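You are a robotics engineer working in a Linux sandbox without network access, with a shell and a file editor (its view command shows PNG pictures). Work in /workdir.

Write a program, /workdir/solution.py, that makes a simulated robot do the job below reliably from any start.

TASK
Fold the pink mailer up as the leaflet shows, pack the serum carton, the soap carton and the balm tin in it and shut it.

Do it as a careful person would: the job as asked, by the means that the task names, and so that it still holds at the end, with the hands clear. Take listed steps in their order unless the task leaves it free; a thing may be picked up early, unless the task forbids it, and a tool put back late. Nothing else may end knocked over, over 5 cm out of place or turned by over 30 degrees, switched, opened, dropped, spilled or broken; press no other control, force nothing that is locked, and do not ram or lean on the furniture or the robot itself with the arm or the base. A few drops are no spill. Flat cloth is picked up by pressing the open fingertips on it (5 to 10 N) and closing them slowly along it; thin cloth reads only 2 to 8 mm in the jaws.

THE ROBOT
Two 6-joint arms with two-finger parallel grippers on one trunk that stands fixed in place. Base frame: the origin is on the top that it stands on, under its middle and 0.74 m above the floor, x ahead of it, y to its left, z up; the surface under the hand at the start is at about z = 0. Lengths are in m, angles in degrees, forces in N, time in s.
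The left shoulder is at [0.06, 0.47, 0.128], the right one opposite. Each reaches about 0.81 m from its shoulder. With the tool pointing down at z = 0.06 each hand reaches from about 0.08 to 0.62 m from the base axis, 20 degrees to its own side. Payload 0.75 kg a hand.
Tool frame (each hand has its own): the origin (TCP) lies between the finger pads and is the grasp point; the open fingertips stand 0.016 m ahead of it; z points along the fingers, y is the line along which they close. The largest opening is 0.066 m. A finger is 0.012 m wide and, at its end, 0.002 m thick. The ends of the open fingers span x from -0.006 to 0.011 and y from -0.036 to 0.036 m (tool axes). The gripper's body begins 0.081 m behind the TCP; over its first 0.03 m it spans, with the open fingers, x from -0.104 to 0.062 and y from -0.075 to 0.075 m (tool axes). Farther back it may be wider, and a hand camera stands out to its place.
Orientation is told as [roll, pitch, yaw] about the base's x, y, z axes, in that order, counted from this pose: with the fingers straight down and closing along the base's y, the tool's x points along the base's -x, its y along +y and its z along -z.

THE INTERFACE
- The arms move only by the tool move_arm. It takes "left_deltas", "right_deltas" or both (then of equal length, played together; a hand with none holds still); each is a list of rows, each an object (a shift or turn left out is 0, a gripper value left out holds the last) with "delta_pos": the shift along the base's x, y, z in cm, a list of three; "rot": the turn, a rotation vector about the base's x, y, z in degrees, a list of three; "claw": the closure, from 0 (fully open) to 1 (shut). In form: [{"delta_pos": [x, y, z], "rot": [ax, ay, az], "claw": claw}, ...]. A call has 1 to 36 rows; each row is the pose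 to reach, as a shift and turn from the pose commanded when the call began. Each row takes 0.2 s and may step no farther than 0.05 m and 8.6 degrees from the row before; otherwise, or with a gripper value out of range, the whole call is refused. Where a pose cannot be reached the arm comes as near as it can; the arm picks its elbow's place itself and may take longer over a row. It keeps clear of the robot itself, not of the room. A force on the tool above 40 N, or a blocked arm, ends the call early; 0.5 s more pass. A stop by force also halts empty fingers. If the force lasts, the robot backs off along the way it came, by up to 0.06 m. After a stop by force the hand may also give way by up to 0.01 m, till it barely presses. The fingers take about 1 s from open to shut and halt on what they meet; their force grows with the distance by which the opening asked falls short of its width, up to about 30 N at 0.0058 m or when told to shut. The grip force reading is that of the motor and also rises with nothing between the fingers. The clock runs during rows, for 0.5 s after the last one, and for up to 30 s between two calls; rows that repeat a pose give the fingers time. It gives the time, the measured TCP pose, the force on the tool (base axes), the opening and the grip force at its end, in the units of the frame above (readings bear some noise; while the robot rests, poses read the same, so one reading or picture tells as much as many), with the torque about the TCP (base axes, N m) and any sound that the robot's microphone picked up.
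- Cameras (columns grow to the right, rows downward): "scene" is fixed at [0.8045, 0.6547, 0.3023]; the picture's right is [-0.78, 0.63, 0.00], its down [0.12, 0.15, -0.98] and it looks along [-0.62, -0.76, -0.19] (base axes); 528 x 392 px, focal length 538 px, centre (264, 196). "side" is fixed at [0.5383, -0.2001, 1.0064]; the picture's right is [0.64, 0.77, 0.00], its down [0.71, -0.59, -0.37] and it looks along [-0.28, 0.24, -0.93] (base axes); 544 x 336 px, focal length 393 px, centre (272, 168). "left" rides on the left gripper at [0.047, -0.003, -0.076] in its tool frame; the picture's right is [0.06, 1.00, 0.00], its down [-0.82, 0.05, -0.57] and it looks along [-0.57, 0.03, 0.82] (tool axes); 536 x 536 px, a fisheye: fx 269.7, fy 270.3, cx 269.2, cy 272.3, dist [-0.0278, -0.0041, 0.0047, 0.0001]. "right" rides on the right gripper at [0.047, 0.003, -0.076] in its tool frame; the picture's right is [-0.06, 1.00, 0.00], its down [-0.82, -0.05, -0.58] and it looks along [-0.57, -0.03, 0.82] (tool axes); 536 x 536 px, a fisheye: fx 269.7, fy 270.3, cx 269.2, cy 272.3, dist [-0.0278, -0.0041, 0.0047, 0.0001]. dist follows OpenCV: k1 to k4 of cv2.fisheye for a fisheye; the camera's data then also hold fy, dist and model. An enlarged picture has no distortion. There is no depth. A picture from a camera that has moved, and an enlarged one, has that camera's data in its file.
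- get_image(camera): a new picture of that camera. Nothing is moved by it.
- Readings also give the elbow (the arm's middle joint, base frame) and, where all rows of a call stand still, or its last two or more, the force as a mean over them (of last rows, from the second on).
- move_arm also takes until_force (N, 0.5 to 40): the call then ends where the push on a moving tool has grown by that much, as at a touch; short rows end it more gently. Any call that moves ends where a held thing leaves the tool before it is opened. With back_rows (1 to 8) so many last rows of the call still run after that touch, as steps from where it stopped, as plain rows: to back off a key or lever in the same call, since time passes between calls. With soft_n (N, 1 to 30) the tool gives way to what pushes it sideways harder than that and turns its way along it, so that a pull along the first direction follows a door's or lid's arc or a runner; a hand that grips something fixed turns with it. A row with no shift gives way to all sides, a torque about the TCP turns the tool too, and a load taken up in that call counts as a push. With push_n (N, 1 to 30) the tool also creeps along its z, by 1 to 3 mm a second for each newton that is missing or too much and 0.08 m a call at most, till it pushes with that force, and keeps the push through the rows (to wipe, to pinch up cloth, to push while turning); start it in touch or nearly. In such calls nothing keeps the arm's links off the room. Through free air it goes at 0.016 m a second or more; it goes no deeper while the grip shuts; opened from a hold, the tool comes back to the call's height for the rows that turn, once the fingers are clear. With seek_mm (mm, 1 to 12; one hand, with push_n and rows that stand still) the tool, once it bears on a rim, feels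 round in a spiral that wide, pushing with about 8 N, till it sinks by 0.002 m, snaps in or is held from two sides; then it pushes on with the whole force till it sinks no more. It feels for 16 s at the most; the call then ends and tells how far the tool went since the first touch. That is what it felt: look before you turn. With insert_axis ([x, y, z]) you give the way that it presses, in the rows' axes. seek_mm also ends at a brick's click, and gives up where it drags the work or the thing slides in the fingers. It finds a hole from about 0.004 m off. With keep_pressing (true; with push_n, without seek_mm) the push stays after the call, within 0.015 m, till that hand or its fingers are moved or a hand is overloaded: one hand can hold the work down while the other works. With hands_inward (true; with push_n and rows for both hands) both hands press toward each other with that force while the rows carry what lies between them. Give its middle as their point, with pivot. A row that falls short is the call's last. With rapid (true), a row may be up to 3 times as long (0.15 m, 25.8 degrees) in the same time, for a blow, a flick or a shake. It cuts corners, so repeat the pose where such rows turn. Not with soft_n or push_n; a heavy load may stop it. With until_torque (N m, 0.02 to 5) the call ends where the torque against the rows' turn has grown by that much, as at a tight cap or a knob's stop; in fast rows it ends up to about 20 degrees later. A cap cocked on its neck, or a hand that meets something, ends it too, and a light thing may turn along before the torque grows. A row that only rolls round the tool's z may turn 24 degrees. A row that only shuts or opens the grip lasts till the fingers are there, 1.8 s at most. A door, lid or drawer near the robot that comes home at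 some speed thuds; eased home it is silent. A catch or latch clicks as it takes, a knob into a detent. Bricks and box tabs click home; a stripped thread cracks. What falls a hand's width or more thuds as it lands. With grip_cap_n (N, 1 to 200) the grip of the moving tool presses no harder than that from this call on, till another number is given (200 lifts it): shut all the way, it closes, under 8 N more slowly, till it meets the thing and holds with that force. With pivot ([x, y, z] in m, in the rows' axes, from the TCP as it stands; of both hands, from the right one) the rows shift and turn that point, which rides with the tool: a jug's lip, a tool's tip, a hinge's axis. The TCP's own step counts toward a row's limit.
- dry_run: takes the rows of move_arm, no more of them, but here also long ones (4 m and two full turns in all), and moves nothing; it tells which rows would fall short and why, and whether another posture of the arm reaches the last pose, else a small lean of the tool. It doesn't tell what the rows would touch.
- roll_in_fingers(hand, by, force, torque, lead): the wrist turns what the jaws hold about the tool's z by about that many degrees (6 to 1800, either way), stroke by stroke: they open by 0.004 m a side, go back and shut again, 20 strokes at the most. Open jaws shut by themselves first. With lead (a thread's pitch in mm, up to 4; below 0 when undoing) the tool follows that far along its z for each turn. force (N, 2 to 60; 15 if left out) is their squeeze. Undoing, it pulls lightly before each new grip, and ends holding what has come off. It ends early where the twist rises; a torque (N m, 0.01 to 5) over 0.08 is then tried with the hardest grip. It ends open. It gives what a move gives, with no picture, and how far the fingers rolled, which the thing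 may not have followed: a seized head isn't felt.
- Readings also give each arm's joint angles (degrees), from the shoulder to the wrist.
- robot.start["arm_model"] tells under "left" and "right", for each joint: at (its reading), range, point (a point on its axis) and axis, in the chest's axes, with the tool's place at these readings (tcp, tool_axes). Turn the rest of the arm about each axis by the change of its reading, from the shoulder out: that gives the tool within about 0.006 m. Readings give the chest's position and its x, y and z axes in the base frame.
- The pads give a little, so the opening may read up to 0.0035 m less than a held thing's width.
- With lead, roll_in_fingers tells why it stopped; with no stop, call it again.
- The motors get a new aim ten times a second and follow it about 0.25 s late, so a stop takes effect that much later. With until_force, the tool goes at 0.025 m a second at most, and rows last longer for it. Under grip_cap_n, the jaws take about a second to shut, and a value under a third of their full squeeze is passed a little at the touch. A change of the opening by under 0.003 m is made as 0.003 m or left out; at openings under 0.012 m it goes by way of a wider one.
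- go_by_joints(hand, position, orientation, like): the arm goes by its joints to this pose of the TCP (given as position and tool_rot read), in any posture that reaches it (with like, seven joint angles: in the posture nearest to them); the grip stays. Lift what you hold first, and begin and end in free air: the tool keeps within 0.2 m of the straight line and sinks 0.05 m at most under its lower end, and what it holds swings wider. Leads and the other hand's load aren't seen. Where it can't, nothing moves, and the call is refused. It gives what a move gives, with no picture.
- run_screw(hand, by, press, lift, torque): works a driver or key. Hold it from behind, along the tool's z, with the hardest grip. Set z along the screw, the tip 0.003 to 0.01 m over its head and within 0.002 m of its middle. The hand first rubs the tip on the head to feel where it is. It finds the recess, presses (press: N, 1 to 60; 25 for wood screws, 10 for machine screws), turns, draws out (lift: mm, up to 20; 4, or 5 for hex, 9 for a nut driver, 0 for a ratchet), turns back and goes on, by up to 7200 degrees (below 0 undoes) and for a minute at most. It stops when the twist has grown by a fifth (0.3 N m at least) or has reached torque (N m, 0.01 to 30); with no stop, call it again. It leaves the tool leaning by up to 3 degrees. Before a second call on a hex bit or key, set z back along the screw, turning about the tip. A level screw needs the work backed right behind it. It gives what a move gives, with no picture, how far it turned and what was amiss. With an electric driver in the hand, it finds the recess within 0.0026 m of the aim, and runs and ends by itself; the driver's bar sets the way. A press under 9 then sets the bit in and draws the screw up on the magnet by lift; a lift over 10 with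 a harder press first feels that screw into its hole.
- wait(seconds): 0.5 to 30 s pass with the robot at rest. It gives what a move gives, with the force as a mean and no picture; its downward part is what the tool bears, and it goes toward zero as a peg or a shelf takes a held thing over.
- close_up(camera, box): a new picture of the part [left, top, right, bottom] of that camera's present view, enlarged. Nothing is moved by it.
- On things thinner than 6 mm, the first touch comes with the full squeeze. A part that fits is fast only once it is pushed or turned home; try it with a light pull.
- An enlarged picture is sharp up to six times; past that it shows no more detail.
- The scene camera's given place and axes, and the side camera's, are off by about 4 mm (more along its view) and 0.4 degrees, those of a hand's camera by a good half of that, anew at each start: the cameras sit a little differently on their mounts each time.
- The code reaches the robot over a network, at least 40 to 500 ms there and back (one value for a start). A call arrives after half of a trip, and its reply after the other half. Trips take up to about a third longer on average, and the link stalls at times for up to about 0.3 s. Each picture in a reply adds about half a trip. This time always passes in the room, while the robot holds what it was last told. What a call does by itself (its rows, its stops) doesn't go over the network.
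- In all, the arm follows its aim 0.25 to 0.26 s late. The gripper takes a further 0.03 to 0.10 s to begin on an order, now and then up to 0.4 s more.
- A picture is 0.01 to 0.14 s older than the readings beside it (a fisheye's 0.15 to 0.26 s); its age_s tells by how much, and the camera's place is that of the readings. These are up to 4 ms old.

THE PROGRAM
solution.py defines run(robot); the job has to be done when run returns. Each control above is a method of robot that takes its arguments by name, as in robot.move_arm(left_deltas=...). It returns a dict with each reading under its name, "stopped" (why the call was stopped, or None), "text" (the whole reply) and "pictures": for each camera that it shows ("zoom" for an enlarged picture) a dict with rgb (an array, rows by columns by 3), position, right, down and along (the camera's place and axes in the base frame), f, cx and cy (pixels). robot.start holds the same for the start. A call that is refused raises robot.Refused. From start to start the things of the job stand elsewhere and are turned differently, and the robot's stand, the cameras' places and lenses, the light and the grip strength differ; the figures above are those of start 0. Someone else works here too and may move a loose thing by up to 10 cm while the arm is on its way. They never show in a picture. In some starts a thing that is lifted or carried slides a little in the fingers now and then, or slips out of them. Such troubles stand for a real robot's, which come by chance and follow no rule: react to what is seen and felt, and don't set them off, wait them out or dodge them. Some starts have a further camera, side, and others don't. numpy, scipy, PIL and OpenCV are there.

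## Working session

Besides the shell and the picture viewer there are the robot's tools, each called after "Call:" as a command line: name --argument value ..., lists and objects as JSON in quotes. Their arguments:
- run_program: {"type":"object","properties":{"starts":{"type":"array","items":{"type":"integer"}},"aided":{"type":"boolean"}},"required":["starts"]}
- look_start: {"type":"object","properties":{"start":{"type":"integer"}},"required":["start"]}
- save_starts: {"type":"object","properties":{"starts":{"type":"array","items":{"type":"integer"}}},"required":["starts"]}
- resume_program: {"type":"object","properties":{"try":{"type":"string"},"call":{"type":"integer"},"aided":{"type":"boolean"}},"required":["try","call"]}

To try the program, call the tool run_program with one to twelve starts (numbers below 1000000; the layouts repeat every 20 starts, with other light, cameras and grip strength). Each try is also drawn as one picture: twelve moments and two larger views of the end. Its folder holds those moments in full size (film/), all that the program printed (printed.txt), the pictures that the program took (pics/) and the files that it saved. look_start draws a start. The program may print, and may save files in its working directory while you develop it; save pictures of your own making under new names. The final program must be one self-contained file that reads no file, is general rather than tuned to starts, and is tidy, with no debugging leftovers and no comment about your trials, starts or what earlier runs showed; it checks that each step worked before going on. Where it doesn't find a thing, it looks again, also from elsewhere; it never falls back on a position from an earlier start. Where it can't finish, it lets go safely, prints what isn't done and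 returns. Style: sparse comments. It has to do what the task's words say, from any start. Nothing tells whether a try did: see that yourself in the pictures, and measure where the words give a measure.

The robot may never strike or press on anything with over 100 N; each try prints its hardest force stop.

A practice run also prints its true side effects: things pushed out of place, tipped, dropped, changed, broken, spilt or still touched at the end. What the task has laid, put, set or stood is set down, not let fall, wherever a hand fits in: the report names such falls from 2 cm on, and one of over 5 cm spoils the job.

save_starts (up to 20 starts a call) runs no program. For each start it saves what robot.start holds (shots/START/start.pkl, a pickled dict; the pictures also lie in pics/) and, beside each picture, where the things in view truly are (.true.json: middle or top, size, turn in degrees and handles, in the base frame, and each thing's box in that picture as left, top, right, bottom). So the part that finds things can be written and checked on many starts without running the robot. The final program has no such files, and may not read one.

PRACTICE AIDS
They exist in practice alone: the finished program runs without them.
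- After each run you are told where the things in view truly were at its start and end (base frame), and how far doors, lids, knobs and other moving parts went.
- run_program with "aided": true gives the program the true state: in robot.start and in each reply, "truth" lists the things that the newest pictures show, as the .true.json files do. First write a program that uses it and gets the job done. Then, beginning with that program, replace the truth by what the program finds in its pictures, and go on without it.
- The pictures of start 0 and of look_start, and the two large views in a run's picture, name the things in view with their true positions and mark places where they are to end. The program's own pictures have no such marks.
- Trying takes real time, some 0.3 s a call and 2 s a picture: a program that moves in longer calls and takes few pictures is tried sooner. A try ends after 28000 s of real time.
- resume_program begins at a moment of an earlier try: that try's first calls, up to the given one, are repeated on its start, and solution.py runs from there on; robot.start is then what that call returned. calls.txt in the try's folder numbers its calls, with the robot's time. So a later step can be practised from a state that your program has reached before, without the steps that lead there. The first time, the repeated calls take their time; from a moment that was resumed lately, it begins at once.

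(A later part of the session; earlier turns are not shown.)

Call:
run_program --starts '[80,81,82,83,84,85,86,87,88,89,90,91]' --aided true

```text
start 80: the program ran to its end; ended at 968 s after 484 calls; force stops 0; side effects: none; picture: runs/075_start80/film.png
truly, at the start (base frame, m): pink mailer middle [0.252, -0.11, 0.002], turned 102.0 degrees; serum carton middle [0.211, 0.226, 0.024], turned 91.0 degrees; pink mailer inside top [0.249, -0.111, 0.003], turned 102.0 degrees; soap carton middle [0.281, 0.227, 0.02], turned 84.0 degrees; balm tin middle [0.354, 0.216, 0.02], turned 88.0 degrees; pink mailer front wall middle [0.34, -0.091, 0.002], turned to 0.0 degrees (shut 90.0, open 0.0); pink mailer right front ear middle [0.312, 0.027, 0.002], turned to -0.0 degrees (shut 90.0, open 0.0); pink mailer left front ear middle [0.365, -0.209, 0.002], turned to -0.0 degrees (shut 90.0, open 0.0); order board middle [0.283, 0.223, 0.005], turned 88.0 degrees; pink mailer right outer wall middle [0.225, 0.016, 0.002], turned to -0.0 degrees (shut 90.0, open 0.0); pink mailer left outer wall middle [0.28, -0.236, 0.002], turned to -0.0 degrees (shut 90.0, open 0.0); pink mailer right wall top middle [0.217, 0.049, 0.002], turned to 0.0 degrees (shut 90.0, open 0.0); pink mailer back wall middle [0.165, -0.129, 0.002], turned to -0.0 degrees (shut 90.0, open 0.0); pink mailer right inner wall middle [0.21, 0.082, 0.002], turned to 0.0 degrees (shut 90.0, open 0.0); pink mailer left wall top middle [0.288, -0.269, 0.002], turned to 0.0 degrees (shut 90.0, open 0.0); pink mailer right back ear middle [0.14, -0.011, 0.002], turned to 0.0 degrees (shut 90.0, open 0.0)
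truly, at the end (base frame, m): pink mailer middle [0.243, -0.023, 0.002], turned 88.0 degrees; serum carton middle [0.238, -0.079, 0.018], turned -4.0 degrees; pink mailer inside top [0.239, -0.023, 0.003], turned 88.0 degrees; soap carton middle [0.227, 0.023, 0.014], turned -2.0 degrees; balm tin middle [0.264, -0.029, 0.014], turned 15.0 degrees; pink mailer left wall top middle [0.239, -0.118, 0.062], turned to 93.6 degrees (shut 90.0, open 0.0); pink mailer right back ear middle [0.215, 0.074, 0.03], turned to 89.5 degrees (shut 90.0, open 0.0); pink mailer left outer wall middle [0.239, -0.121, 0.032], turned to 89.6 degrees (shut 90.0, open 0.0); pink mailer left front ear middle [0.273, -0.119, 0.031], turned to 89.5 degrees (shut 90.0, open 0.0); pink mailer left lid wing middle [0.24, -0.108, 0.038], turned to 93.1 degrees (shut 90.0, open 0.0); pink mailer right wall top middle [0.248, 0.072, 0.062], turned to 92.8 degrees (shut 90.0, open 0.0); pink mailer left inner wall middle [0.24, -0.114, 0.032], turned to 85.7 degrees (shut 90.0, open 0.0); pink mailer left back ear middle [0.207, -0.116, 0.03], turned to 89.5 degrees (shut 90.0, open 0.0); pink mailer right outer wall middle [0.248, 0.076, 0.032], turned to 89.6 degrees (shut 90.0, open 0.0); pink mailer right inner wall middle [0.247, 0.069, 0.032], turned to 86.5 degrees (shut 90.0, open 0.0); pink mailer right lid wing middle [0.247, 0.063, 0.038], turned to 93.2 degrees (shut 90.0, open 0.0)
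truly, parts that move: pink mailer front wall turns from 90 (shut) to 0 (open) degrees: 0 at the start, 0 to 161.1 on the way, 89.2 at the end; pink mailer right front ear turns from 90 (shut) to 0 (open) degrees: -0 at the start, -78.6 to 172 on the way, 89.5 at the end; pink mailer left front ear turns from 90 (shut) to 0 (open) degrees: -0 at the start, -78.6 to 172 on the way, 89.5 at the end; pink mailer right outer wall turns from 90 (shut) to 0 (open) degrees: -0 at the start, -0.1 to 90.5 on the way, 89.6 at the end; pink mailer left outer wall turns from 90 (shut) to 0 (open) degrees: -0 at the start, -0.1 to 90.4 on the way, 89.6 at the end; pink mailer right wall top turns from 90 (shut) to 0 (open) degrees: 0 at the start, 0 to 98.2 on the way, 92.8 at the end; pink mailer back wall turns from 90 (shut) to 0 (open) degrees: -0 at the start, -0 to 92.3 on the way, 91.2 at the end; pink mailer right inner wall turns from 90 (shut) to 0 (open) degrees: 0 at the start, 0 to 99.6 on the way, 86.5 at the end
calibrated [7, 8] [ 249.2 -109.5   12.6] 0.76 0.85
DONE shut

start 81: the program ran to its end; ended at 989 s after 522 calls; force stops 1, the hardest at 40 N; side effects: none; picture: runs/075_start81/film.png
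truly, at the start (base frame, m): pink mailer middle [0.293, -0.135, 0.002], turned 83.0 degrees; serum carton middle [0.199, 0.258, 0.024], turned 79.0 degrees; pink mailer inside top [0.289, -0.134, 0.003], turned 83.0 degrees; soap carton middle [0.268, 0.245, 0.02], turned 72.0 degrees; balm tin middle [0.338, 0.22, 0.02], turned 76.0 degrees; pink mailer front wall middle [0.382, -0.146, 0.002], turned to 0.0 degrees (shut 90.0, open 0.0); pink mailer right front ear middle [0.396, -0.026, 0.002], turned to -0.0 degrees (shut 90.0, open 0.0); pink mailer right outer wall middle [0.31, -0.007, 0.002], turned to -0.0 degrees (shut 90.0, open 0.0); pink mailer back wall middle [0.204, -0.123, 0.002], turned to -0.0 degrees (shut 90.0, open 0.0); pink mailer right wall top middle [0.314, 0.027, 0.002], turned to 0.0 degrees (shut 90.0, open 0.0); pink mailer left front ear middle [0.365, -0.266, 0.002], turned to -0.0 degrees (shut 90.0, open 0.0); pink mailer right back ear middle [0.221, -0.003, 0.002], turned to 0.0 degrees (shut 90.0, open 0.0); pink mailer left outer wall middle [0.276, -0.263, 0.002], turned to -0.0 degrees (shut 90.0, open 0.0); pink mailer right inner wall middle [0.318, 0.06, 0.002], turned to 0.0 degrees (shut 90.0, open 0.0); order board middle [0.269, 0.241, 0.005], turned 76.0 degrees; pink mailer left wall top middle [0.272, -0.296, 0.002], turned to 0.0 degrees (shut 90.0, open 0.0)
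truly, at the end (base frame, m): pink mailer middle [0.242, -0.014, 0.002], turned 87.0 degrees; serum carton middle [0.233, -0.068, 0.018], turned -4.0 degrees; pink mailer inside top [0.238, -0.014, 0.003], turned 87.0 degrees; soap carton middle [0.223, 0.031, 0.014], turned -4.0 degrees; balm tin middle [0.258, -0.02, 0.014], turned 3.0 degrees; pink mailer left wall top middle [0.237, -0.109, 0.062], turned to 93.6 degrees (shut 90.0, open 0.0); pink mailer left outer wall middle [0.236, -0.112, 0.032], turned to 89.6 degrees (shut 90.0, open 0.0); pink mailer left front ear middle [0.27, -0.111, 0.031], turned to 89.5 degrees (shut 90.0, open 0.0); pink mailer left lid wing middle [0.237, -0.1, 0.038], turned to 92.7 degrees (shut 90.0, open 0.0); pink mailer right wall top middle [0.248, 0.081, 0.062], turned to 93.0 degrees (shut 90.0, open 0.0); pink mailer left inner wall middle [0.237, -0.105, 0.032], turned to 85.8 degrees (shut 90.0, open 0.0); pink mailer left back ear middle [0.204, -0.107, 0.03], turned to 89.5 degrees (shut 90.0, open 0.0); pink mailer right outer wall middle [0.248, 0.084, 0.032], turned to 89.6 degrees (shut 90.0, open 0.0); pink mailer right inner wall middle [0.247, 0.077, 0.032], turned to 86.3 degrees (shut 90.0, open 0.0); pink mailer right lid wing middle [0.247, 0.072, 0.038], turned to 93.1 degrees (shut 90.0, open 0.0); order board middle [0.269, 0.241, 0.005], turned 76.0 degrees
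truly, parts that move: pink mailer front wall turns from 90 (shut) to 0 (open) degrees: 0 at the start, 0 to 161.2 on the way, 89.2 at the end; pink mailer right front ear turns from 90 (shut) to 0 (open) degrees: -0 at the start, -78.7 to 172 on the way, 89.5 at the end; pink mailer right outer wall turns from 90 (shut) to 0 (open) degrees: -0 at the start, -0.1 to 91.4 on the way, 89.6 at the end; pink mailer back wall turns from 90 (shut) to 0 (open) degrees: -0 at the start, -0 to 92.3 on the way, 91.2 at the end; pink mailer right wall top turns from 90 (shut) to 0 (open) degrees: 0 at the start, 0 to 99.3 on the way, 93 at the end; pink mailer left front ear turns from 90 (shut) to 0 (open) degrees: -0 at the start, -78.7 to 172 on the way, 89.5 at the end; pink mailer right back ear turns from 90 (shut) to 0 (open) degrees: 0 at the start, -0.1 to 172 on the way, 89.5 at the end; pink mailer left outer wall turns from 90 (shut) to 0 (open) degrees: -0 at the start, -0.1 to 90.5 on the way, 89.6 at the end
calibrated [7, 8] [ 290.4 -137.7   -7.5] 1.11 0.98
Starting a step anew, as stopped in row 8 (left hand): the force on the tool passed its limit at 40 N (the readings are from after the stop); the commanded pose is now the measured one
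DONE shut

start 82: the program ran to its end; ended at 1017 s after 502 calls; force stops 0; side effects: none; picture: runs/075_start82/film.png
truly, at the start (base frame, m): pink mailer middle [0.265, -0.105, 0.002], turned 87.0 degrees; serum carton middle [0.204, 0.222, 0.024], turned 109.0 degrees; pink mailer inside top [0.261, -0.105, 0.003], turned 87.0 degrees; soap carton middle [0.27, 0.245, 0.02], turned 102.0 degrees; balm tin middle [0.344, 0.257, 0.02], turned 106.0 degrees; pink mailer right front ear middle [0.36, 0.011, 0.002], turned to -0.0 degrees (shut 90.0, open 0.0); pink mailer front wall middle [0.354, -0.11, 0.002], turned to 0.0 degrees (shut 90.0, open 0.0); pink mailer right outer wall middle [0.272, 0.023, 0.002], turned to -0.0 degrees (shut 90.0, open 0.0); pink mailer right wall top middle [0.274, 0.057, 0.002], turned to 0.0 degrees (shut 90.0, open 0.0); pink mailer right inner wall middle [0.276, 0.09, 0.002], turned to 0.0 degrees (shut 90.0, open 0.0); order board middle [0.273, 0.242, 0.005], turned 106.0 degrees; pink mailer right back ear middle [0.183, 0.02, 0.002], turned to 0.0 degrees (shut 90.0, open 0.0); pink mailer back wall middle [0.175, -0.1, 0.002], turned to -0.0 degrees (shut 90.0, open 0.0); pink mailer left front ear middle [0.346, -0.231, 0.002], turned to -0.0 degrees (shut 90.0, open 0.0); pink mailer left outer wall middle [0.257, -0.234, 0.002], turned to -0.0 degrees (shut 90.0, open 0.0); pink mailer left wall top middle [0.256, -0.268, 0.002], turned to 0.0 degrees (shut 90.0, open 0.0)
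truly, at the end (base frame, m): pink mailer middle [0.246, -0.01, 0.002], turned 90.0 degrees; serum carton middle [0.242, -0.064, 0.018], turned 2.0 degrees; pink mailer inside top [0.242, -0.01, 0.003], turned 90.0 degrees; soap carton middle [0.225, 0.032, 0.014], turned 0.0 degrees; balm tin middle [0.265, -0.017, 0.014], turned 36.0 degrees; pink mailer left wall top middle [0.246, -0.105, 0.062], turned to 93.6 degrees (shut 90.0, open 0.0); pink mailer right back ear middle [0.214, 0.085, 0.03], turned to 89.5 degrees (shut 90.0, open 0.0); pink mailer right wall top middle [0.246, 0.085, 0.063], turned to 88.5 degrees (shut 90.0, open 0.0); pink mailer left outer wall middle [0.246, -0.109, 0.032], turned to 89.6 degrees (shut 90.0, open 0.0); pink mailer left lid wing middle [0.246, -0.096, 0.038], turned to 93.2 degrees (shut 90.0, open 0.0); pink mailer left front ear middle [0.279, -0.105, 0.031], turned to 89.5 degrees (shut 90.0, open 0.0); pink mailer left inner wall middle [0.246, -0.102, 0.032], turned to 85.7 degrees (shut 90.0, open 0.0); pink mailer right outer wall middle [0.246, 0.088, 0.032], turned to 89.6 degrees (shut 90.0, open 0.0); pink mailer left back ear middle [0.214, -0.105, 0.03], turned to 89.5 degrees (shut 90.0, open 0.0); pink mailer right inner wall middle [0.246, 0.081, 0.033], turned to 90.8 degrees (shut 90.0, open 0.0); pink mailer right lid wing middle [0.246, 0.076, 0.038], turned to 92.9 degrees (shut 90.0, open 0.0)
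truly, parts that move: pink mailer right front ear turns from 90 (shut) to 0 (open) degrees: -0 at the start, -78.6 to 172 on the way, 89.5 at the end; pink mailer front wall turns from 90 (shut) to 0 (open) degrees: 0 at the start, 0 to 161.2 on the way, 89.2 at the end; pink mailer right outer wall turns from 90 (shut) to 0 (open) degrees: -0 at the start, -0.1 to 90.4 on the way, 89.6 at the end; pink mailer right wall top turns from 90 (shut) to 0 (open) degrees: 0 at the start, 0 to 98.5 on the way, 88.5 at the end; pink mailer right inner wall turns from 90 (shut) to 0 (open) degrees: 0 at the start, 0 to 109.8 on the way, 90.8 at the end; pink mailer right back ear turns from 90 (shut) to 0 (open) degrees: 0 at the start, 0 to 172 on the way, 89.5 at the end; pink mailer back wall turns from 90 (shut) to 0 (open) degrees: -0 at the start, -0 to 92.3 on the way, 91.2 at the end; pink mailer left front ear turns from 90 (shut) to 0 (open) degrees: -0 at the start, -78.6 to 172 on the way, 89.5 at the end
calibrated [7, 8] [262.9 -99.7  -2.8] 0.99 0.91
DONE shut

start 83: the program ran to its end; ended at 924 s after 494 calls; force stops 0; side effects: none; picture: runs/075_start83/film.png
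truly, at the start (base frame, m): pink mailer middle [0.247, -0.126, 0.002], turned 105.0 degrees; serum carton middle [0.191, 0.237, 0.024], turned 98.0 degrees; pink mailer inside top [0.243, -0.127, 0.003], turned 105.0 degrees; soap carton middle [0.26, 0.247, 0.02], turned 91.0 degrees; balm tin middle [0.335, 0.245, 0.02], turned 95.0 degrees; pink mailer front wall middle [0.334, -0.103, 0.002], turned to 0.0 degrees (shut 90.0, open 0.0); pink mailer right front ear middle [0.302, 0.014, 0.002], turned to -0.0 degrees (shut 90.0, open 0.0); pink mailer left front ear middle [0.363, -0.221, 0.002], turned to -0.0 degrees (shut 90.0, open 0.0); pink mailer right outer wall middle [0.215, -0.001, 0.002], turned to -0.0 degrees (shut 90.0, open 0.0); order board middle [0.263, 0.243, 0.005], turned 95.0 degrees; pink mailer left outer wall middle [0.28, -0.251, 0.002], turned to -0.0 degrees (shut 90.0, open 0.0); pink mailer right wall top middle [0.206, 0.032, 0.002], turned to 0.0 degrees (shut 90.0, open 0.0); pink mailer back wall middle [0.16, -0.148, 0.002], turned to -0.0 degrees (shut 90.0, open 0.0); pink mailer left wall top middle [0.288, -0.283, 0.002], turned to 0.0 degrees (shut 90.0, open 0.0); pink mailer right inner wall middle [0.198, 0.064, 0.002], turned to 0.0 degrees (shut 90.0, open 0.0); pink mailer right back ear middle [0.131, -0.031, 0.002], turned to 0.0 degrees (shut 90.0, open 0.0)
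truly, at the end (base frame, m): pink mailer middle [0.243, -0.01, 0.002], turned 88.0 degrees; serum carton middle [0.237, -0.064, 0.018], turned -2.0 degrees; pink mailer inside top [0.239, -0.01, 0.003], turned 88.0 degrees; soap carton middle [0.222, 0.033, 0.014], turned -3.0 degrees; balm tin middle [0.263, -0.017, 0.014], turned 23.0 degrees; pink mailer left wall top middle [0.241, -0.105, 0.062], turned to 93.7 degrees (shut 90.0, open 0.0); pink mailer right back ear middle [0.214, 0.086, 0.03], turned to 89.5 degrees (shut 90.0, open 0.0); pink mailer right wall top middle [0.246, 0.085, 0.062], turned to 93.1 degrees (shut 90.0, open 0.0); pink mailer left front ear middle [0.274, -0.106, 0.031], turned to 89.5 degrees (shut 90.0, open 0.0); pink mailer left outer wall middle [0.241, -0.108, 0.032], turned to 89.6 degrees (shut 90.0, open 0.0); pink mailer left lid wing middle [0.241, -0.096, 0.038], turned to 92.7 degrees (shut 90.0, open 0.0); pink mailer left inner wall middle [0.241, -0.101, 0.032], turned to 85.7 degrees (shut 90.0, open 0.0); pink mailer right outer wall middle [0.246, 0.088, 0.032], turned to 89.6 degrees (shut 90.0, open 0.0); pink mailer left back ear middle [0.208, -0.104, 0.03], turned to 89.5 degrees (shut 90.0, open 0.0); pink mailer right inner wall middle [0.246, 0.081, 0.032], turned to 86.3 degrees (shut 90.0, open 0.0); pink mailer right lid wing middle [0.246, 0.076, 0.038], turned to 92.8 degrees (shut 90.0, open 0.0)
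truly, parts that move: pink mailer front wall turns from 90 (shut) to 0 (open) degrees: 0 at the start, 0 to 161.3 on the way, 89.2 at the end; pink mailer right front ear turns from 90 (shut) to 0 (open) degrees: -0 at the start, -78.9 to 172 on the way, 89.5 at the end; pink mailer left front ear turns from 90 (shut) to 0 (open) degrees: -0 at the start, -78.9 to 172 on the way, 89.5 at the end; pink mailer right outer wall turns from 90 (shut) to 0 (open) degrees: -0 at the start, -0.1 to 90.4 on the way, 89.6 at the end; pink mailer left outer wall turns from 90 (shut) to 0 (open) degrees: -0 at the start, -0.1 to 90.4 on the way, 89.6 at the end; pink mailer right wall top turns from 90 (shut) to 0 (open) degrees: 0 at the start, 0 to 98.2 on the way, 93.1 at the end; pink mailer back wall turns from 90 (shut) to 0 (open) degrees: -0 at the start, -0 to 92.3 on the way, 91.2 at the end; pink mailer left wall top turns from 90 (shut) to 0 (open) degrees: 0 at the start, -0.5 to 98.8 on the way, 93.7 at the end
calibrated [7, 8] [ 246.8 -128.7   14. ] 0.56 0.93
DONE shut

start 84: the program ran to its end; ended at 885 s after 483 calls; force stops 0; side effects: none; picture: runs/075_start84/film.png
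truly, at the start (base frame, m): pink mailer middle [0.277, -0.128, 0.002], turned 93.0 degrees; serum carton middle [0.198, 0.23, 0.024], turned 88.0 degrees; pink mailer inside top [0.273, -0.128, 0.003], turned 93.0 degrees; soap carton middle [0.268, 0.228, 0.02], turned 81.0 degrees; balm tin middle [0.341, 0.213, 0.02], turned 85.0 degrees; pink mailer front wall middle [0.366, -0.122, 0.002], turned to 0.0 degrees (shut 90.0, open 0.0); pink mailer right front ear middle [0.358, -0.001, 0.002], turned to -0.0 degrees (shut 90.0, open 0.0); pink mailer right outer wall middle [0.27, 0.001, 0.002], turned to -0.0 degrees (shut 90.0, open 0.0); pink mailer right wall top middle [0.268, 0.035, 0.002], turned to 0.0 degrees (shut 90.0, open 0.0); order board middle [0.27, 0.224, 0.005], turned 85.0 degrees; pink mailer left front ear middle [0.373, -0.243, 0.002], turned to -0.0 degrees (shut 90.0, open 0.0); pink mailer back wall middle [0.188, -0.133, 0.002], turned to -0.0 degrees (shut 90.0, open 0.0); pink mailer right inner wall middle [0.266, 0.068, 0.002], turned to 0.0 degrees (shut 90.0, open 0.0); pink mailer left outer wall middle [0.285, -0.256, 0.002], turned to -0.0 degrees (shut 90.0, open 0.0); pink mailer right back ear middle [0.182, -0.012, 0.002], turned to 0.0 degrees (shut 90.0, open 0.0); pink mailer left wall top middle [0.287, -0.29, 0.002], turned to 0.0 degrees (shut 90.0, open 0.0)
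truly, at the end (base frame, m): pink mailer middle [0.247, -0.014, 0.002], turned 88.0 degrees; serum carton middle [0.239, -0.07, 0.018], turned -1.0 degrees; pink mailer inside top [0.243, -0.014, 0.003], turned 88.0 degrees; soap carton middle [0.228, 0.032, 0.014], turned -1.0 degrees; balm tin middle [0.267, -0.02, 0.014], turned 13.0 degrees; pink mailer left wall top middle [0.244, -0.109, 0.062], turned to 93.7 degrees (shut 90.0, open 0.0); pink mailer right back ear middle [0.217, 0.082, 0.03], turned to 89.5 degrees (shut 90.0, open 0.0); pink mailer right wall top middle [0.249, 0.082, 0.063], turned to 86.7 degrees (shut 90.0, open 0.0); pink mailer left outer wall middle [0.244, -0.112, 0.032], turned to 89.6 degrees (shut 90.0, open 0.0); pink mailer left front ear middle [0.277, -0.11, 0.031], turned to 89.5 degrees (shut 90.0, open 0.0); pink mailer left lid wing middle [0.244, -0.1, 0.038], turned to 92.4 degrees (shut 90.0, open 0.0); pink mailer left inner wall middle [0.244, -0.105, 0.032], turned to 85.6 degrees (shut 90.0, open 0.0); pink mailer right outer wall middle [0.249, 0.085, 0.032], turned to 89.6 degrees (shut 90.0, open 0.0); pink mailer left back ear middle [0.212, -0.108, 0.03], turned to 89.5 degrees (shut 90.0, open 0.0); pink mailer right inner wall middle [0.249, 0.078, 0.033], turned to 92.6 degrees (shut 90.0, open 0.0); pink mailer right lid wing middle [0.249, 0.072, 0.038], turned to 92.7 degrees (shut 90.0, open 0.0)
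truly, parts that move: pink mailer front wall turns from 90 (shut) to 0 (open) degrees: 0 at the start, 0 to 161.2 on the way, 89.2 at the end; pink mailer right front ear turns from 90 (shut) to 0 (open) degrees: -0 at the start, -78.8 to 172 on the way, 89.5 at the end; pink mailer right outer wall turns from 90 (shut) to 0 (open) degrees: -0 at the start, -0.1 to 92.1 on the way, 89.6 at the end; pink mailer right wall top turns from 90 (shut) to 0 (open) degrees: 0 at the start, 0 to 95.1 on the way, 86.7 at the end; pink mailer left front ear turns from 90 (shut) to 0 (open) degrees: -0 at the start, -78.8 to 172 on the way, 89.5 at the end; pink mailer back wall turns from 90 (shut) to 0 (open) degrees: -0 at the start, -0 to 92.3 on the way, 91.2 at the end; pink mailer right inner wall turns from 90 (shut) to 0 (open) degrees: 0 at the start, 0 to 109.4 on the way, 92.6 at the end; pink mailer left outer wall turns from 90 (shut) to 0 (open) degrees: -0 at the start, -0.1 to 90.4 on the way, 89.6 at the end
calibrated [7, 8] [ 270.5 -128.4    3.2] 1.04 0.95
DONE shut

start 85: the program ran to its end; ended at 882 s after 477 calls; force stops 0; side effects: none; picture: runs/075_start85/film.png
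truly, at the start (base frame, m): pink mailer middle [0.255, -0.114, 0.002], turned 75.0 degrees; serum carton middle [0.193, 0.21, 0.024], turned 97.0 degrees; pink mailer inside top [0.252, -0.113, 0.003], turned 75.0 degrees; soap carton middle [0.263, 0.218, 0.02], turned 90.0 degrees; balm tin middle [0.337, 0.215, 0.02], turned 94.0 degrees; pink mailer front wall middle [0.342, -0.137, 0.002], turned to 0.0 degrees (shut 90.0, open 0.0); pink mailer right front ear middle [0.372, -0.02, 0.002], turned to -0.0 degrees (shut 90.0, open 0.0); pink mailer right outer wall middle [0.289, 0.011, 0.002], turned to -0.0 degrees (shut 90.0, open 0.0); pink mailer right wall top middle [0.298, 0.043, 0.002], turned to 0.0 degrees (shut 90.0, open 0.0); pink mailer left front ear middle [0.309, -0.254, 0.002], turned to -0.0 degrees (shut 90.0, open 0.0); pink mailer back wall middle [0.169, -0.09, 0.002], turned to -0.0 degrees (shut 90.0, open 0.0); pink mailer right inner wall middle [0.307, 0.076, 0.002], turned to 0.0 degrees (shut 90.0, open 0.0); pink mailer right back ear middle [0.202, 0.026, 0.002], turned to 0.0 degrees (shut 90.0, open 0.0); pink mailer left outer wall middle [0.222, -0.238, 0.002], turned to -0.0 degrees (shut 90.0, open 0.0); pink mailer left wall top middle [0.213, -0.271, 0.002], turned to 0.0 degrees (shut 90.0, open 0.0); order board middle [0.265, 0.214, 0.005], turned 94.0 degrees
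truly, at the end (base frame, m): pink mailer middle [0.249, -0.014, 0.002], turned 89.0 degrees; serum carton middle [0.243, -0.068, 0.018], turned -2.0 degrees; pink mailer inside top [0.245, -0.014, 0.003], turned 89.0 degrees; soap carton middle [0.228, 0.03, 0.014], turned -2.0 degrees; balm tin middle [0.27, -0.021, 0.014], turned 21.0 degrees; pink mailer left wall top middle [0.247, -0.109, 0.062], turned to 93.6 degrees (shut 90.0, open 0.0); pink mailer right back ear middle [0.219, 0.082, 0.03], turned to 89.5 degrees (shut 90.0, open 0.0); pink mailer left outer wall middle [0.247, -0.113, 0.032], turned to 89.6 degrees (shut 90.0, open 0.0); pink mailer left front ear middle [0.28, -0.11, 0.031], turned to 89.5 degrees (shut 90.0, open 0.0); pink mailer right wall top middle [0.251, 0.081, 0.063], turned to 85.7 degrees (shut 90.0, open 0.0); pink mailer left lid wing middle [0.247, -0.1, 0.038], turned to 92.5 degrees (shut 90.0, open 0.0); pink mailer left inner wall middle [0.247, -0.105, 0.032], turned to 85.7 degrees (shut 90.0, open 0.0); pink mailer right outer wall middle [0.251, 0.084, 0.032], turned to 89.6 degrees (shut 90.0, open 0.0); pink mailer left back ear middle [0.215, -0.108, 0.03], turned to 89.5 degrees (shut 90.0, open 0.0); pink mailer right inner wall middle [0.251, 0.077, 0.033], turned to 93.6 degrees (shut 90.0, open 0.0); pink mailer right lid wing middle [0.251, 0.072, 0.038], turned to 92.5 degrees (shut 90.0, open 0.0)
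truly, parts that move: pink mailer front wall turns from 90 (shut) to 0 (open) degrees: 0 at the start, 0 to 161.1 on the way, 89.2 at the end; pink mailer right front ear turns from 90 (shut) to 0 (open) degrees: -0 at the start, -78.3 to 172 on the way, 89.5 at the end; pink mailer right outer wall turns from 90 (shut) to 0 (open) degrees: -0 at the start, -0.1 to 90.5 on the way, 89.6 at the end; pink mailer right wall top turns from 90 (shut) to 0 (open) degrees: 0 at the start, 0 to 94.4 on the way, 85.7 at the end; pink mailer left front ear turns from 90 (shut) to 0 (open) degrees: -0 at the start, -78.3 to 172 on the way, 89.5 at the end; pink mailer back wall turns from 90 (shut) to 0 (open) degrees: -0 at the start, -0 to 92.3 on the way, 91.2 at the end; pink mailer right inner wall turns from 90 (shut) to 0 (open) degrees: 0 at the start, 0 to 109.6 on the way, 93.6 at the end; pink mailer right back ear turns from 90 (shut) to 0 (open) degrees: 0 at the start, 0 to 172 on the way, 89.5 at the end
calibrated [7, 7] [ 251.3 -112.8  -15.8] 0.68 0.95
DONE shut

start 86: the program ran to its end; ended at 1012 s after 499 calls; force stops 0; side effects: none; picture: runs/075_start86/film.png
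truly, at the start (base frame, m): pink mailer middle [0.29, -0.096, 0.002], turned 80.0 degrees; serum carton middle [0.2, 0.242, 0.024], turned 76.0 degrees; pink mailer inside top [0.287, -0.095, 0.003], turned 80.0 degrees; soap carton middle [0.268, 0.225, 0.02], turned 69.0 degrees; balm tin middle [0.336, 0.196, 0.02], turned 73.0 degrees; pink mailer back wall middle [0.202, -0.08, 0.002], turned to -0.0 degrees (shut 90.0, open 0.0); pink mailer front wall middle [0.378, -0.112, 0.002], turned to 0.0 degrees (shut 90.0, open 0.0); pink mailer right outer wall middle [0.314, 0.031, 0.002], turned to -0.0 degrees (shut 90.0, open 0.0); pink mailer right back ear middle [0.226, 0.039, 0.002], turned to 0.0 degrees (shut 90.0, open 0.0); pink mailer left outer wall middle [0.267, -0.223, 0.002], turned to -0.0 degrees (shut 90.0, open 0.0); pink mailer right front ear middle [0.399, 0.007, 0.002], turned to -0.0 degrees (shut 90.0, open 0.0); pink mailer right wall top middle [0.32, 0.064, 0.002], turned to 0.0 degrees (shut 90.0, open 0.0); pink mailer left back ear middle [0.182, -0.199, 0.002], turned to 0.0 degrees (shut 90.0, open 0.0); pink mailer lid middle [0.116, -0.064, 0.002], turned to -0.0 degrees (shut 90.0, open 0.0); pink mailer left front ear middle [0.355, -0.231, 0.002], turned to -0.0 degrees (shut 90.0, open 0.0); pink mailer left wall top middle [0.261, -0.256, 0.002], turned to 0.0 degrees (shut 90.0, open 0.0)
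truly, at the end (base frame, m): pink mailer middle [0.244, -0.011, 0.002], turned 90.0 degrees; serum carton middle [0.239, -0.063, 0.018], turned 0.0 degrees; soap carton middle [0.222, 0.032, 0.014], turned 1.0 degrees; balm tin middle [0.265, -0.014, 0.014], turned 3.0 degrees; pink mailer left wall top middle [0.245, -0.106, 0.062], turned to 93.5 degrees (shut 90.0, open 0.0); pink mailer left outer wall middle [0.245, -0.11, 0.032], turned to 89.6 degrees (shut 90.0, open 0.0); pink mailer left front ear middle [0.278, -0.106, 0.031], turned to 89.5 degrees (shut 90.0, open 0.0); pink mailer left lid wing middle [0.245, -0.097, 0.038], turned to 92.8 degrees (shut 90.0, open 0.0); pink mailer right wall top middle [0.244, 0.084, 0.062], turned to 93.2 degrees (shut 90.0, open 0.0); pink mailer left inner wall middle [0.245, -0.103, 0.032], turned to 85.8 degrees (shut 90.0, open 0.0); pink mailer left back ear middle [0.213, -0.107, 0.03], turned to 89.5 degrees (shut 90.0, open 0.0); pink mailer right outer wall middle [0.243, 0.087, 0.032], turned to 89.6 degrees (shut 90.0, open 0.0); pink mailer right inner wall middle [0.244, 0.08, 0.032], turned to 86.1 degrees (shut 90.0, open 0.0); pink mailer right lid wing middle [0.243, 0.074, 0.038], turned to 93.1 degrees (shut 90.0, open 0.0); order board middle [0.269, 0.221, 0.005], turned 73.0 degrees; pink mailer right front ear middle [0.277, 0.084, 0.031], turned to 89.5 degrees (shut 90.0, open 0.0)
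truly, parts that move: pink mailer back wall turns from 90 (shut) to 0 (open) degrees: -0 at the start, -0 to 92.3 on the way, 91.2 at the end; pink mailer front wall turns from 90 (shut) to 0 (open) degrees: 0 at the start, 0 to 161.2 on the way, 89.1 at the end; pink mailer right outer wall turns from 90 (shut) to 0 (open) degrees: -0 at the start, -0 to 91.5 on the way, 89.6 at the end; pink mailer right back ear turns from 90 (shut) to 0 (open) degrees: 0 at the start, 0 to 172 on the way, 89.5 at the end; pink mailer left outer wall turns from 90 (shut) to 0 (open) degrees: -0 at the start, -0.1 to 90.4 on the way, 89.6 at the end; pink mailer right front ear turns from 90 (shut) to 0 (open) degrees: -0 at the start, -78.7 to 172 on the way, 89.5 at the end; pink mailer right wall top turns from 90 (shut) to 0 (open) degrees: 0 at the start, -1.6 to 97.8 on the way, 93.2 at the end; pink mailer left back ear turns from 90 (shut) to 0 (open) degrees: 0 at the start, 0 to 172 on the way, 89.5 at the end
calibrated [7, 7] [288.1 -98.4 -11.3] 0.56 0.93
DONE shut

start 87: the program ran to its end; ended at 895 s after 477 calls; force stops 0; side effects: none; picture: runs/075_start87/film.png
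truly, at the start (base frame, m): pink mailer middle [0.25, -0.119, 0.002], turned 95.0 degrees; serum carton middle [0.215, 0.195, 0.024], turned 114.0 degrees; pink mailer inside top [0.246, -0.119, 0.003], turned 95.0 degrees; soap carton middle [0.279, 0.224, 0.02], turned 107.0 degrees; balm tin middle [0.35, 0.244, 0.02], turned 111.0 degrees; order board middle [0.282, 0.222, 0.005], turned 111.0 degrees; pink mailer right outer wall middle [0.239, 0.009, 0.002], turned to -0.0 degrees (shut 90.0, open 0.0); pink mailer right front ear middle [0.327, 0.009, 0.002], turned to -0.0 degrees (shut 90.0, open 0.0); pink mailer right wall top middle [0.236, 0.043, 0.002], turned to 0.0 degrees (shut 90.0, open 0.0); pink mailer right inner wall middle [0.233, 0.076, 0.002], turned to 0.0 degrees (shut 90.0, open 0.0); pink mailer front wall middle [0.339, -0.111, 0.002], turned to 0.0 degrees (shut 90.0, open 0.0); pink mailer right back ear middle [0.152, -0.006, 0.002], turned to 0.0 degrees (shut 90.0, open 0.0); pink mailer back wall middle [0.161, -0.127, 0.002], turned to -0.0 degrees (shut 90.0, open 0.0); pink mailer left front ear middle [0.349, -0.232, 0.002], turned to -0.0 degrees (shut 90.0, open 0.0); pink mailer right lid wing middle [0.063, -0.026, 0.002], turned to 0.0 degrees (shut 90.0, open 0.0); pink mailer left outer wall middle [0.262, -0.248, 0.002], turned to -0.0 degrees (shut 90.0, open 0.0)
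truly, at the end (base frame, m): pink mailer middle [0.246, -0.013, 0.002], turned 89.0 degrees; serum carton middle [0.24, -0.065, 0.018], turned -1.0 degrees; pink mailer inside top [0.242, -0.013, 0.003], turned 89.0 degrees; soap carton middle [0.225, 0.035, 0.014], turned 2.0 degrees; balm tin middle [0.264, -0.014, 0.014], turned 40.0 degrees; pink mailer left wall top middle [0.244, -0.108, 0.062], turned to 93.6 degrees (shut 90.0, open 0.0); pink mailer right back ear middle [0.215, 0.083, 0.03], turned to 89.5 degrees (shut 90.0, open 0.0); pink mailer left outer wall middle [0.244, -0.112, 0.032], turned to 89.6 degrees (shut 90.0, open 0.0); pink mailer left front ear middle [0.277, -0.109, 0.031], turned to 89.5 degrees (shut 90.0, open 0.0); pink mailer left lid wing middle [0.244, -0.099, 0.038], turned to 92.4 degrees (shut 90.0, open 0.0); pink mailer right wall top middle [0.247, 0.082, 0.063], turned to 88.2 degrees (shut 90.0, open 0.0); pink mailer left inner wall middle [0.244, -0.104, 0.032], turned to 85.7 degrees (shut 90.0, open 0.0); pink mailer left back ear middle [0.212, -0.108, 0.03], turned to 89.5 degrees (shut 90.0, open 0.0); pink mailer right outer wall middle [0.248, 0.085, 0.032], turned to 89.5 degrees (shut 90.0, open 0.0); pink mailer right inner wall middle [0.247, 0.078, 0.033], turned to 91.1 degrees (shut 90.0, open 0.0); pink mailer right lid wing middle [0.247, 0.073, 0.038], turned to 92.6 degrees (shut 90.0, open 0.0)
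truly, parts that move: pink mailer right outer wall turns from 90 (shut) to 0 (open) degrees: -0 at the start, -0.1 to 91.8 on the way, 89.5 at the end; pink mailer right front ear turns from 90 (shut) to 0 (open) degrees: -0 at the start, -78.7 to 172 on the way, 89.5 at the end; pink mailer right wall top turns from 90 (shut) to 0 (open) degrees: 0 at the start, -0.1 to 97.2 on the way, 88.2 at the end; pink mailer right inner wall turns from 90 (shut) to 0 (open) degrees: 0 at the start, 0 to 103.3 on the way, 91.1 at the end; pink mailer front wall turns from 90 (shut) to 0 (open) degrees: 0 at the start, 0 to 161.2 on the way, 89.2 at the end; pink mailer right back ear turns from 90 (shut) to 0 (open) degrees: 0 at the start, 0 to 172 on the way, 89.5 at the end; pink mailer back wall turns from 90 (shut) to 0 (open) degrees: -0 at the start, -0 to 92.3 on the way, 91.2 at the end; pink mailer left front ear turns from 90 (shut) to 0 (open) degrees: -0 at the start, -78.7 to 172 on the way, 89.5 at the end
calibrated [7, 8] [ 254.4 -118.8    5.2] 0.67 1.0
DONE shut

start 88: the program ran to its end; ended at 849 s after 507 calls; force stops 0; side effects: none; picture: runs/075_start88/film.png
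truly, at the start (base frame, m): pink mailer middle [0.251, -0.116, 0.002], turned 67.0 degrees; serum carton middle [0.201, 0.237, 0.024], turned 94.0 degrees; pink mailer inside top [0.247, -0.114, 0.003], turned 67.0 degrees; soap carton middle [0.271, 0.243, 0.02], turned 87.0 degrees; balm tin middle [0.345, 0.236, 0.02], turned 91.0 degrees; pink mailer right outer wall middle [0.3, 0.003, 0.002], turned to -0.0 degrees (shut 90.0, open 0.0); pink mailer front wall middle [0.333, -0.15, 0.002], turned to 0.0 degrees (shut 90.0, open 0.0); pink mailer right front ear middle [0.379, -0.038, 0.002], turned to -0.0 degrees (shut 90.0, open 0.0); pink mailer right wall top middle [0.313, 0.035, 0.002], turned to 0.0 degrees (shut 90.0, open 0.0); pink mailer back wall middle [0.168, -0.081, 0.002], turned to -0.0 degrees (shut 90.0, open 0.0); pink mailer right back ear middle [0.216, 0.03, 0.002], turned to 0.0 degrees (shut 90.0, open 0.0); pink mailer right inner wall middle [0.326, 0.065, 0.002], turned to 0.0 degrees (shut 90.0, open 0.0); order board middle [0.273, 0.239, 0.005], turned 91.0 degrees; pink mailer left outer wall middle [0.201, -0.235, 0.002], turned to -0.0 degrees (shut 90.0, open 0.0); pink mailer right lid wing middle [0.128, 0.054, 0.002], turned to 0.0 degrees (shut 90.0, open 0.0); pink mailer lid middle [0.087, -0.048, 0.002], turned to -0.0 degrees (shut 90.0, open 0.0)
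truly, at the end (base frame, m): pink mailer middle [0.245, -0.018, 0.002], turned 87.0 degrees; serum carton middle [0.24, -0.073, 0.018], turned -4.0 degrees; soap carton middle [0.226, 0.024, 0.014], turned -2.0 degrees; balm tin middle [0.259, -0.025, 0.014], turned 18.0 degrees; pink mailer left wall top middle [0.241, -0.113, 0.062], turned to 93.7 degrees (shut 90.0, open 0.0); pink mailer right wall top middle [0.25, 0.077, 0.063], turned to 85.8 degrees (shut 90.0, open 0.0); pink mailer left outer wall middle [0.241, -0.116, 0.032], turned to 89.6 degrees (shut 90.0, open 0.0); pink mailer left front ear middle [0.274, -0.115, 0.031], turned to 89.5 degrees (shut 90.0, open 0.0); pink mailer right outer wall middle [0.25, 0.08, 0.032], turned to 89.6 degrees (shut 90.0, open 0.0); pink mailer left lid wing middle [0.241, -0.104, 0.038], turned to 91.8 degrees (shut 90.0, open 0.0); pink mailer left inner wall middle [0.241, -0.109, 0.032], turned to 85.6 degrees (shut 90.0, open 0.0); pink mailer right inner wall middle [0.25, 0.073, 0.033], turned to 93.5 degrees (shut 90.0, open 0.0); pink mailer right lid wing middle [0.249, 0.068, 0.038], turned to 92.4 degrees (shut 90.0, open 0.0); pink mailer left back ear middle [0.209, -0.112, 0.03], turned to 89.5 degrees (shut 90.0, open 0.0); order board middle [0.273, 0.239, 0.005], turned 91.0 degrees; pink mailer right front ear middle [0.283, 0.075, 0.031], turned to 89.5 degrees (shut 90.0, open 0.0)
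truly, parts that move: pink mailer right outer wall turns from 90 (shut) to 0 (open) degrees: -0 at the start, -0.1 to 93 on the way, 89.6 at the end; pink mailer front wall turns from 90 (shut) to 0 (open) degrees: 0 at the start, 0 to 161.1 on the way, 89.1 at the end; pink mailer right front ear turns from 90 (shut) to 0 (open) degrees: -0 at the start, -78.4 to 172 on the way, 89.5 at the end; pink mailer right wall top turns from 90 (shut) to 0 (open) degrees: 0 at the start, -0.6 to 91.8 on the way, 85.8 at the end; pink mailer back wall turns from 90 (shut) to 0 (open) degrees: -0 at the start, -0 to 92.3 on the way, 91.2 at the end; pink mailer right back ear turns from 90 (shut) to 0 (open) degrees: 0 at the start, 0 to 172 on the way, 89.5 at the end; pink mailer right inner wall turns from 90 (shut) to 0 (open) degrees: 0 at the start, 0 to 103.2 on the way, 93.5 at the end; pink mailer left outer wall turns from 90 (shut) to 0 (open) degrees: -0 at the start, -0.1 to 90.5 on the way, 89.6 at the end
calibrated [7, 7] [ 250.6 -114.1  -22.7] 0.84 0.93
DONE shut

start 89: the program ran to its end; ended at 1036 s after 587 calls; force stops 2, the hardest at 48 N; side effects: order serum is still touched; picture: runs/075_start89/film.png
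truly, at the start (base frame, m): pink mailer middle [0.249, -0.12, 0.002], turned 103.0 degrees; serum carton middle [0.197, 0.23, 0.024], turned 92.0 degrees; pink mailer inside top [0.245, -0.12, 0.003], turned 103.0 degrees; soap carton middle [0.267, 0.233, 0.02], turned 85.0 degrees; balm tin middle [0.341, 0.223, 0.02], turned 89.0 degrees; pink mailer front wall middle [0.336, -0.099, 0.002], turned to 0.0 degrees (shut 90.0, open 0.0); pink mailer right front ear middle [0.308, 0.018, 0.002], turned to -0.0 degrees (shut 90.0, open 0.0); pink mailer right outer wall middle [0.22, 0.006, 0.002], turned to -0.0 degrees (shut 90.0, open 0.0); pink mailer right wall top middle [0.213, 0.039, 0.002], turned to 0.0 degrees (shut 90.0, open 0.0); pink mailer left front ear middle [0.362, -0.218, 0.002], turned to -0.0 degrees (shut 90.0, open 0.0); pink mailer right inner wall middle [0.205, 0.072, 0.002], turned to 0.0 degrees (shut 90.0, open 0.0); order board middle [0.269, 0.229, 0.005], turned 89.0 degrees; pink mailer back wall middle [0.162, -0.14, 0.002], turned to -0.0 degrees (shut 90.0, open 0.0); pink mailer right back ear middle [0.136, -0.021, 0.002], turned to 0.0 degrees (shut 90.0, open 0.0); pink mailer left outer wall middle [0.278, -0.245, 0.002], turned to -0.0 degrees (shut 90.0, open 0.0); pink mailer left wall top middle [0.286, -0.278, 0.002], turned to 0.0 degrees (shut 90.0, open 0.0)
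truly, at the end (base frame, m): pink mailer middle [0.239, -0.044, 0.002], turned 88.0 degrees; serum carton middle [0.244, -0.078, 0.101], turned -3.0 degrees; pink mailer inside top [0.235, -0.044, 0.003], turned 88.0 degrees; soap carton middle [0.22, 0.0, 0.014], turned -2.0 degrees; balm tin middle [0.261, -0.047, 0.014], turned 17.0 degrees; pink mailer lid middle [0.179, -0.042, 0.12], turned to -0.4 degrees (shut 90.0, open 0.0); pink mailer left wall top middle [0.236, -0.139, 0.062], turned to 93.7 degrees (shut 90.0, open 0.0); pink mailer left inner wall middle [0.236, -0.135, 0.032], turned to 85.6 degrees (shut 90.0, open 0.0); pink mailer left lid wing middle [0.175, -0.151, 0.121], turned to 0.3 degrees (shut 90.0, open 0.0); pink mailer front wall middle [0.298, -0.046, 0.032], turned to 89.5 degrees (shut 90.0, open 0.0); pink mailer left outer wall middle [0.236, -0.142, 0.032], turned to 89.6 degrees (shut 90.0, open 0.0); pink mailer left front ear middle [0.269, -0.14, 0.031], turned to 89.5 degrees (shut 90.0, open 0.0); pink mailer back wall middle [0.18, -0.042, 0.032], turned to 89.6 degrees (shut 90.0, open 0.0); pink mailer left back ear middle [0.203, -0.138, 0.031], turned to 89.5 degrees (shut 90.0, open 0.0); pink mailer tuck flap middle [0.178, -0.042, 0.204], turned to -0.0 degrees (shut 90.0, open 0.0); pink mailer right wall top middle [0.243, 0.051, 0.062], turned to 91.1 degrees (shut 90.0, open 0.0)
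truly, parts that move: pink mailer front wall turns from 90 (shut) to 0 (open) degrees: 0 at the start, 0 to 161.2 on the way, 89.5 at the end; pink mailer right front ear turns from 90 (shut) to 0 (open) degrees: -0 at the start, -78.6 to 172 on the way, 89.8 at the end; pink mailer right outer wall turns from 90 (shut) to 0 (open) degrees: -0 at the start, -0.1 to 90.5 on the way, 89.6 at the end; pink mailer right wall top turns from 90 (shut) to 0 (open) degrees: 0 at the start, -0.1 to 98.3 on the way, 91.1 at the end; pink mailer left front ear turns from 90 (shut) to 0 (open) degrees: -0 at the start, -78.6 to 172 on the way, 89.5 at the end; pink mailer right inner wall turns from 90 (shut) to 0 (open) degrees: 0 at the start, 0 to 99.6 on the way, 88.2 at the end; pink mailer back wall turns from 90 (shut) to 0 (open) degrees: -0 at the start, -0 to 92.3 on the way, 89.6 at the end; pink mailer right back ear turns from 90 (shut) to 0 (open) degrees: 0 at the start, 0 to 172 on the way, 89.7 at the end
calibrated [7, 8] [ 247.  -119.8   13. ] 0.53 0.89
Starting a step anew, as stopped in row 16 (left hand): the held thing left the tool; the commanded pose is now the measured one
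Starting a step anew, as stopped in row 2 (left hand): the force on the tool passed its limit at 47 N (the readings are from after the stop); the commanded pose is now the measured one
Starting a step anew, as stopped in row 2 (left hand): the force on the tool passed its limit at 48 N (the readings are from after the stop); the commanded pose is now the measured one
Starting a step anew, as the left hand cannot reach [225. -97.  70.]
Starting a step anew, as the left hand cannot reach [225. -98.  70.]
Starting a step anew, as the left hand cannot reach [225. -98.  71.]
Starting a step anew, as the left hand cannot reach [225. -97.  70.]
STUCK in pack_serum the left hand cannot reach [226. -97.  70.]

start 90: the program ran to its end; ended at 881 s after 505 calls; force stops 0; side effects: none; picture: runs/075_start90/film.png
truly, at the start (base frame, m): pink mailer middle [0.253, -0.12, 0.002], turned 67.0 degrees; serum carton middle [0.202, 0.244, 0.024], turned 92.0 degrees; pink mailer inside top [0.249, -0.119, 0.003], turned 67.0 degrees; soap carton middle [0.272, 0.246, 0.02], turned 85.0 degrees; balm tin middle [0.346, 0.237, 0.02], turned 89.0 degrees; pink mailer right front ear middle [0.382, -0.043, 0.002], turned to -0.0 degrees (shut 90.0, open 0.0); pink mailer right outer wall middle [0.304, -0.002, 0.002], turned to -0.0 degrees (shut 90.0, open 0.0); pink mailer front wall middle [0.335, -0.155, 0.002], turned to 0.0 degrees (shut 90.0, open 0.0); pink mailer right wall top middle [0.317, 0.029, 0.002], turned to 0.0 degrees (shut 90.0, open 0.0); pink mailer right inner wall middle [0.33, 0.06, 0.002], turned to 0.0 degrees (shut 90.0, open 0.0); order board middle [0.274, 0.242, 0.005], turned 89.0 degrees; pink mailer right back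 ear middle [0.22, 0.026, 0.002], turned to 0.0 degrees (shut 90.0, open 0.0); pink mailer back wall middle [0.171, -0.085, 0.002], turned to -0.0 degrees (shut 90.0, open 0.0); pink mailer left front ear middle [0.287, -0.266, 0.002], turned to -0.0 degrees (shut 90.0, open 0.0); pink mailer left outer wall middle [0.203, -0.239, 0.002], turned to -0.0 degrees (shut 90.0, open 0.0); pink mailer right lid wing middle [0.132, 0.05, 0.002], turned to 0.0 degrees (shut 90.0, open 0.0)
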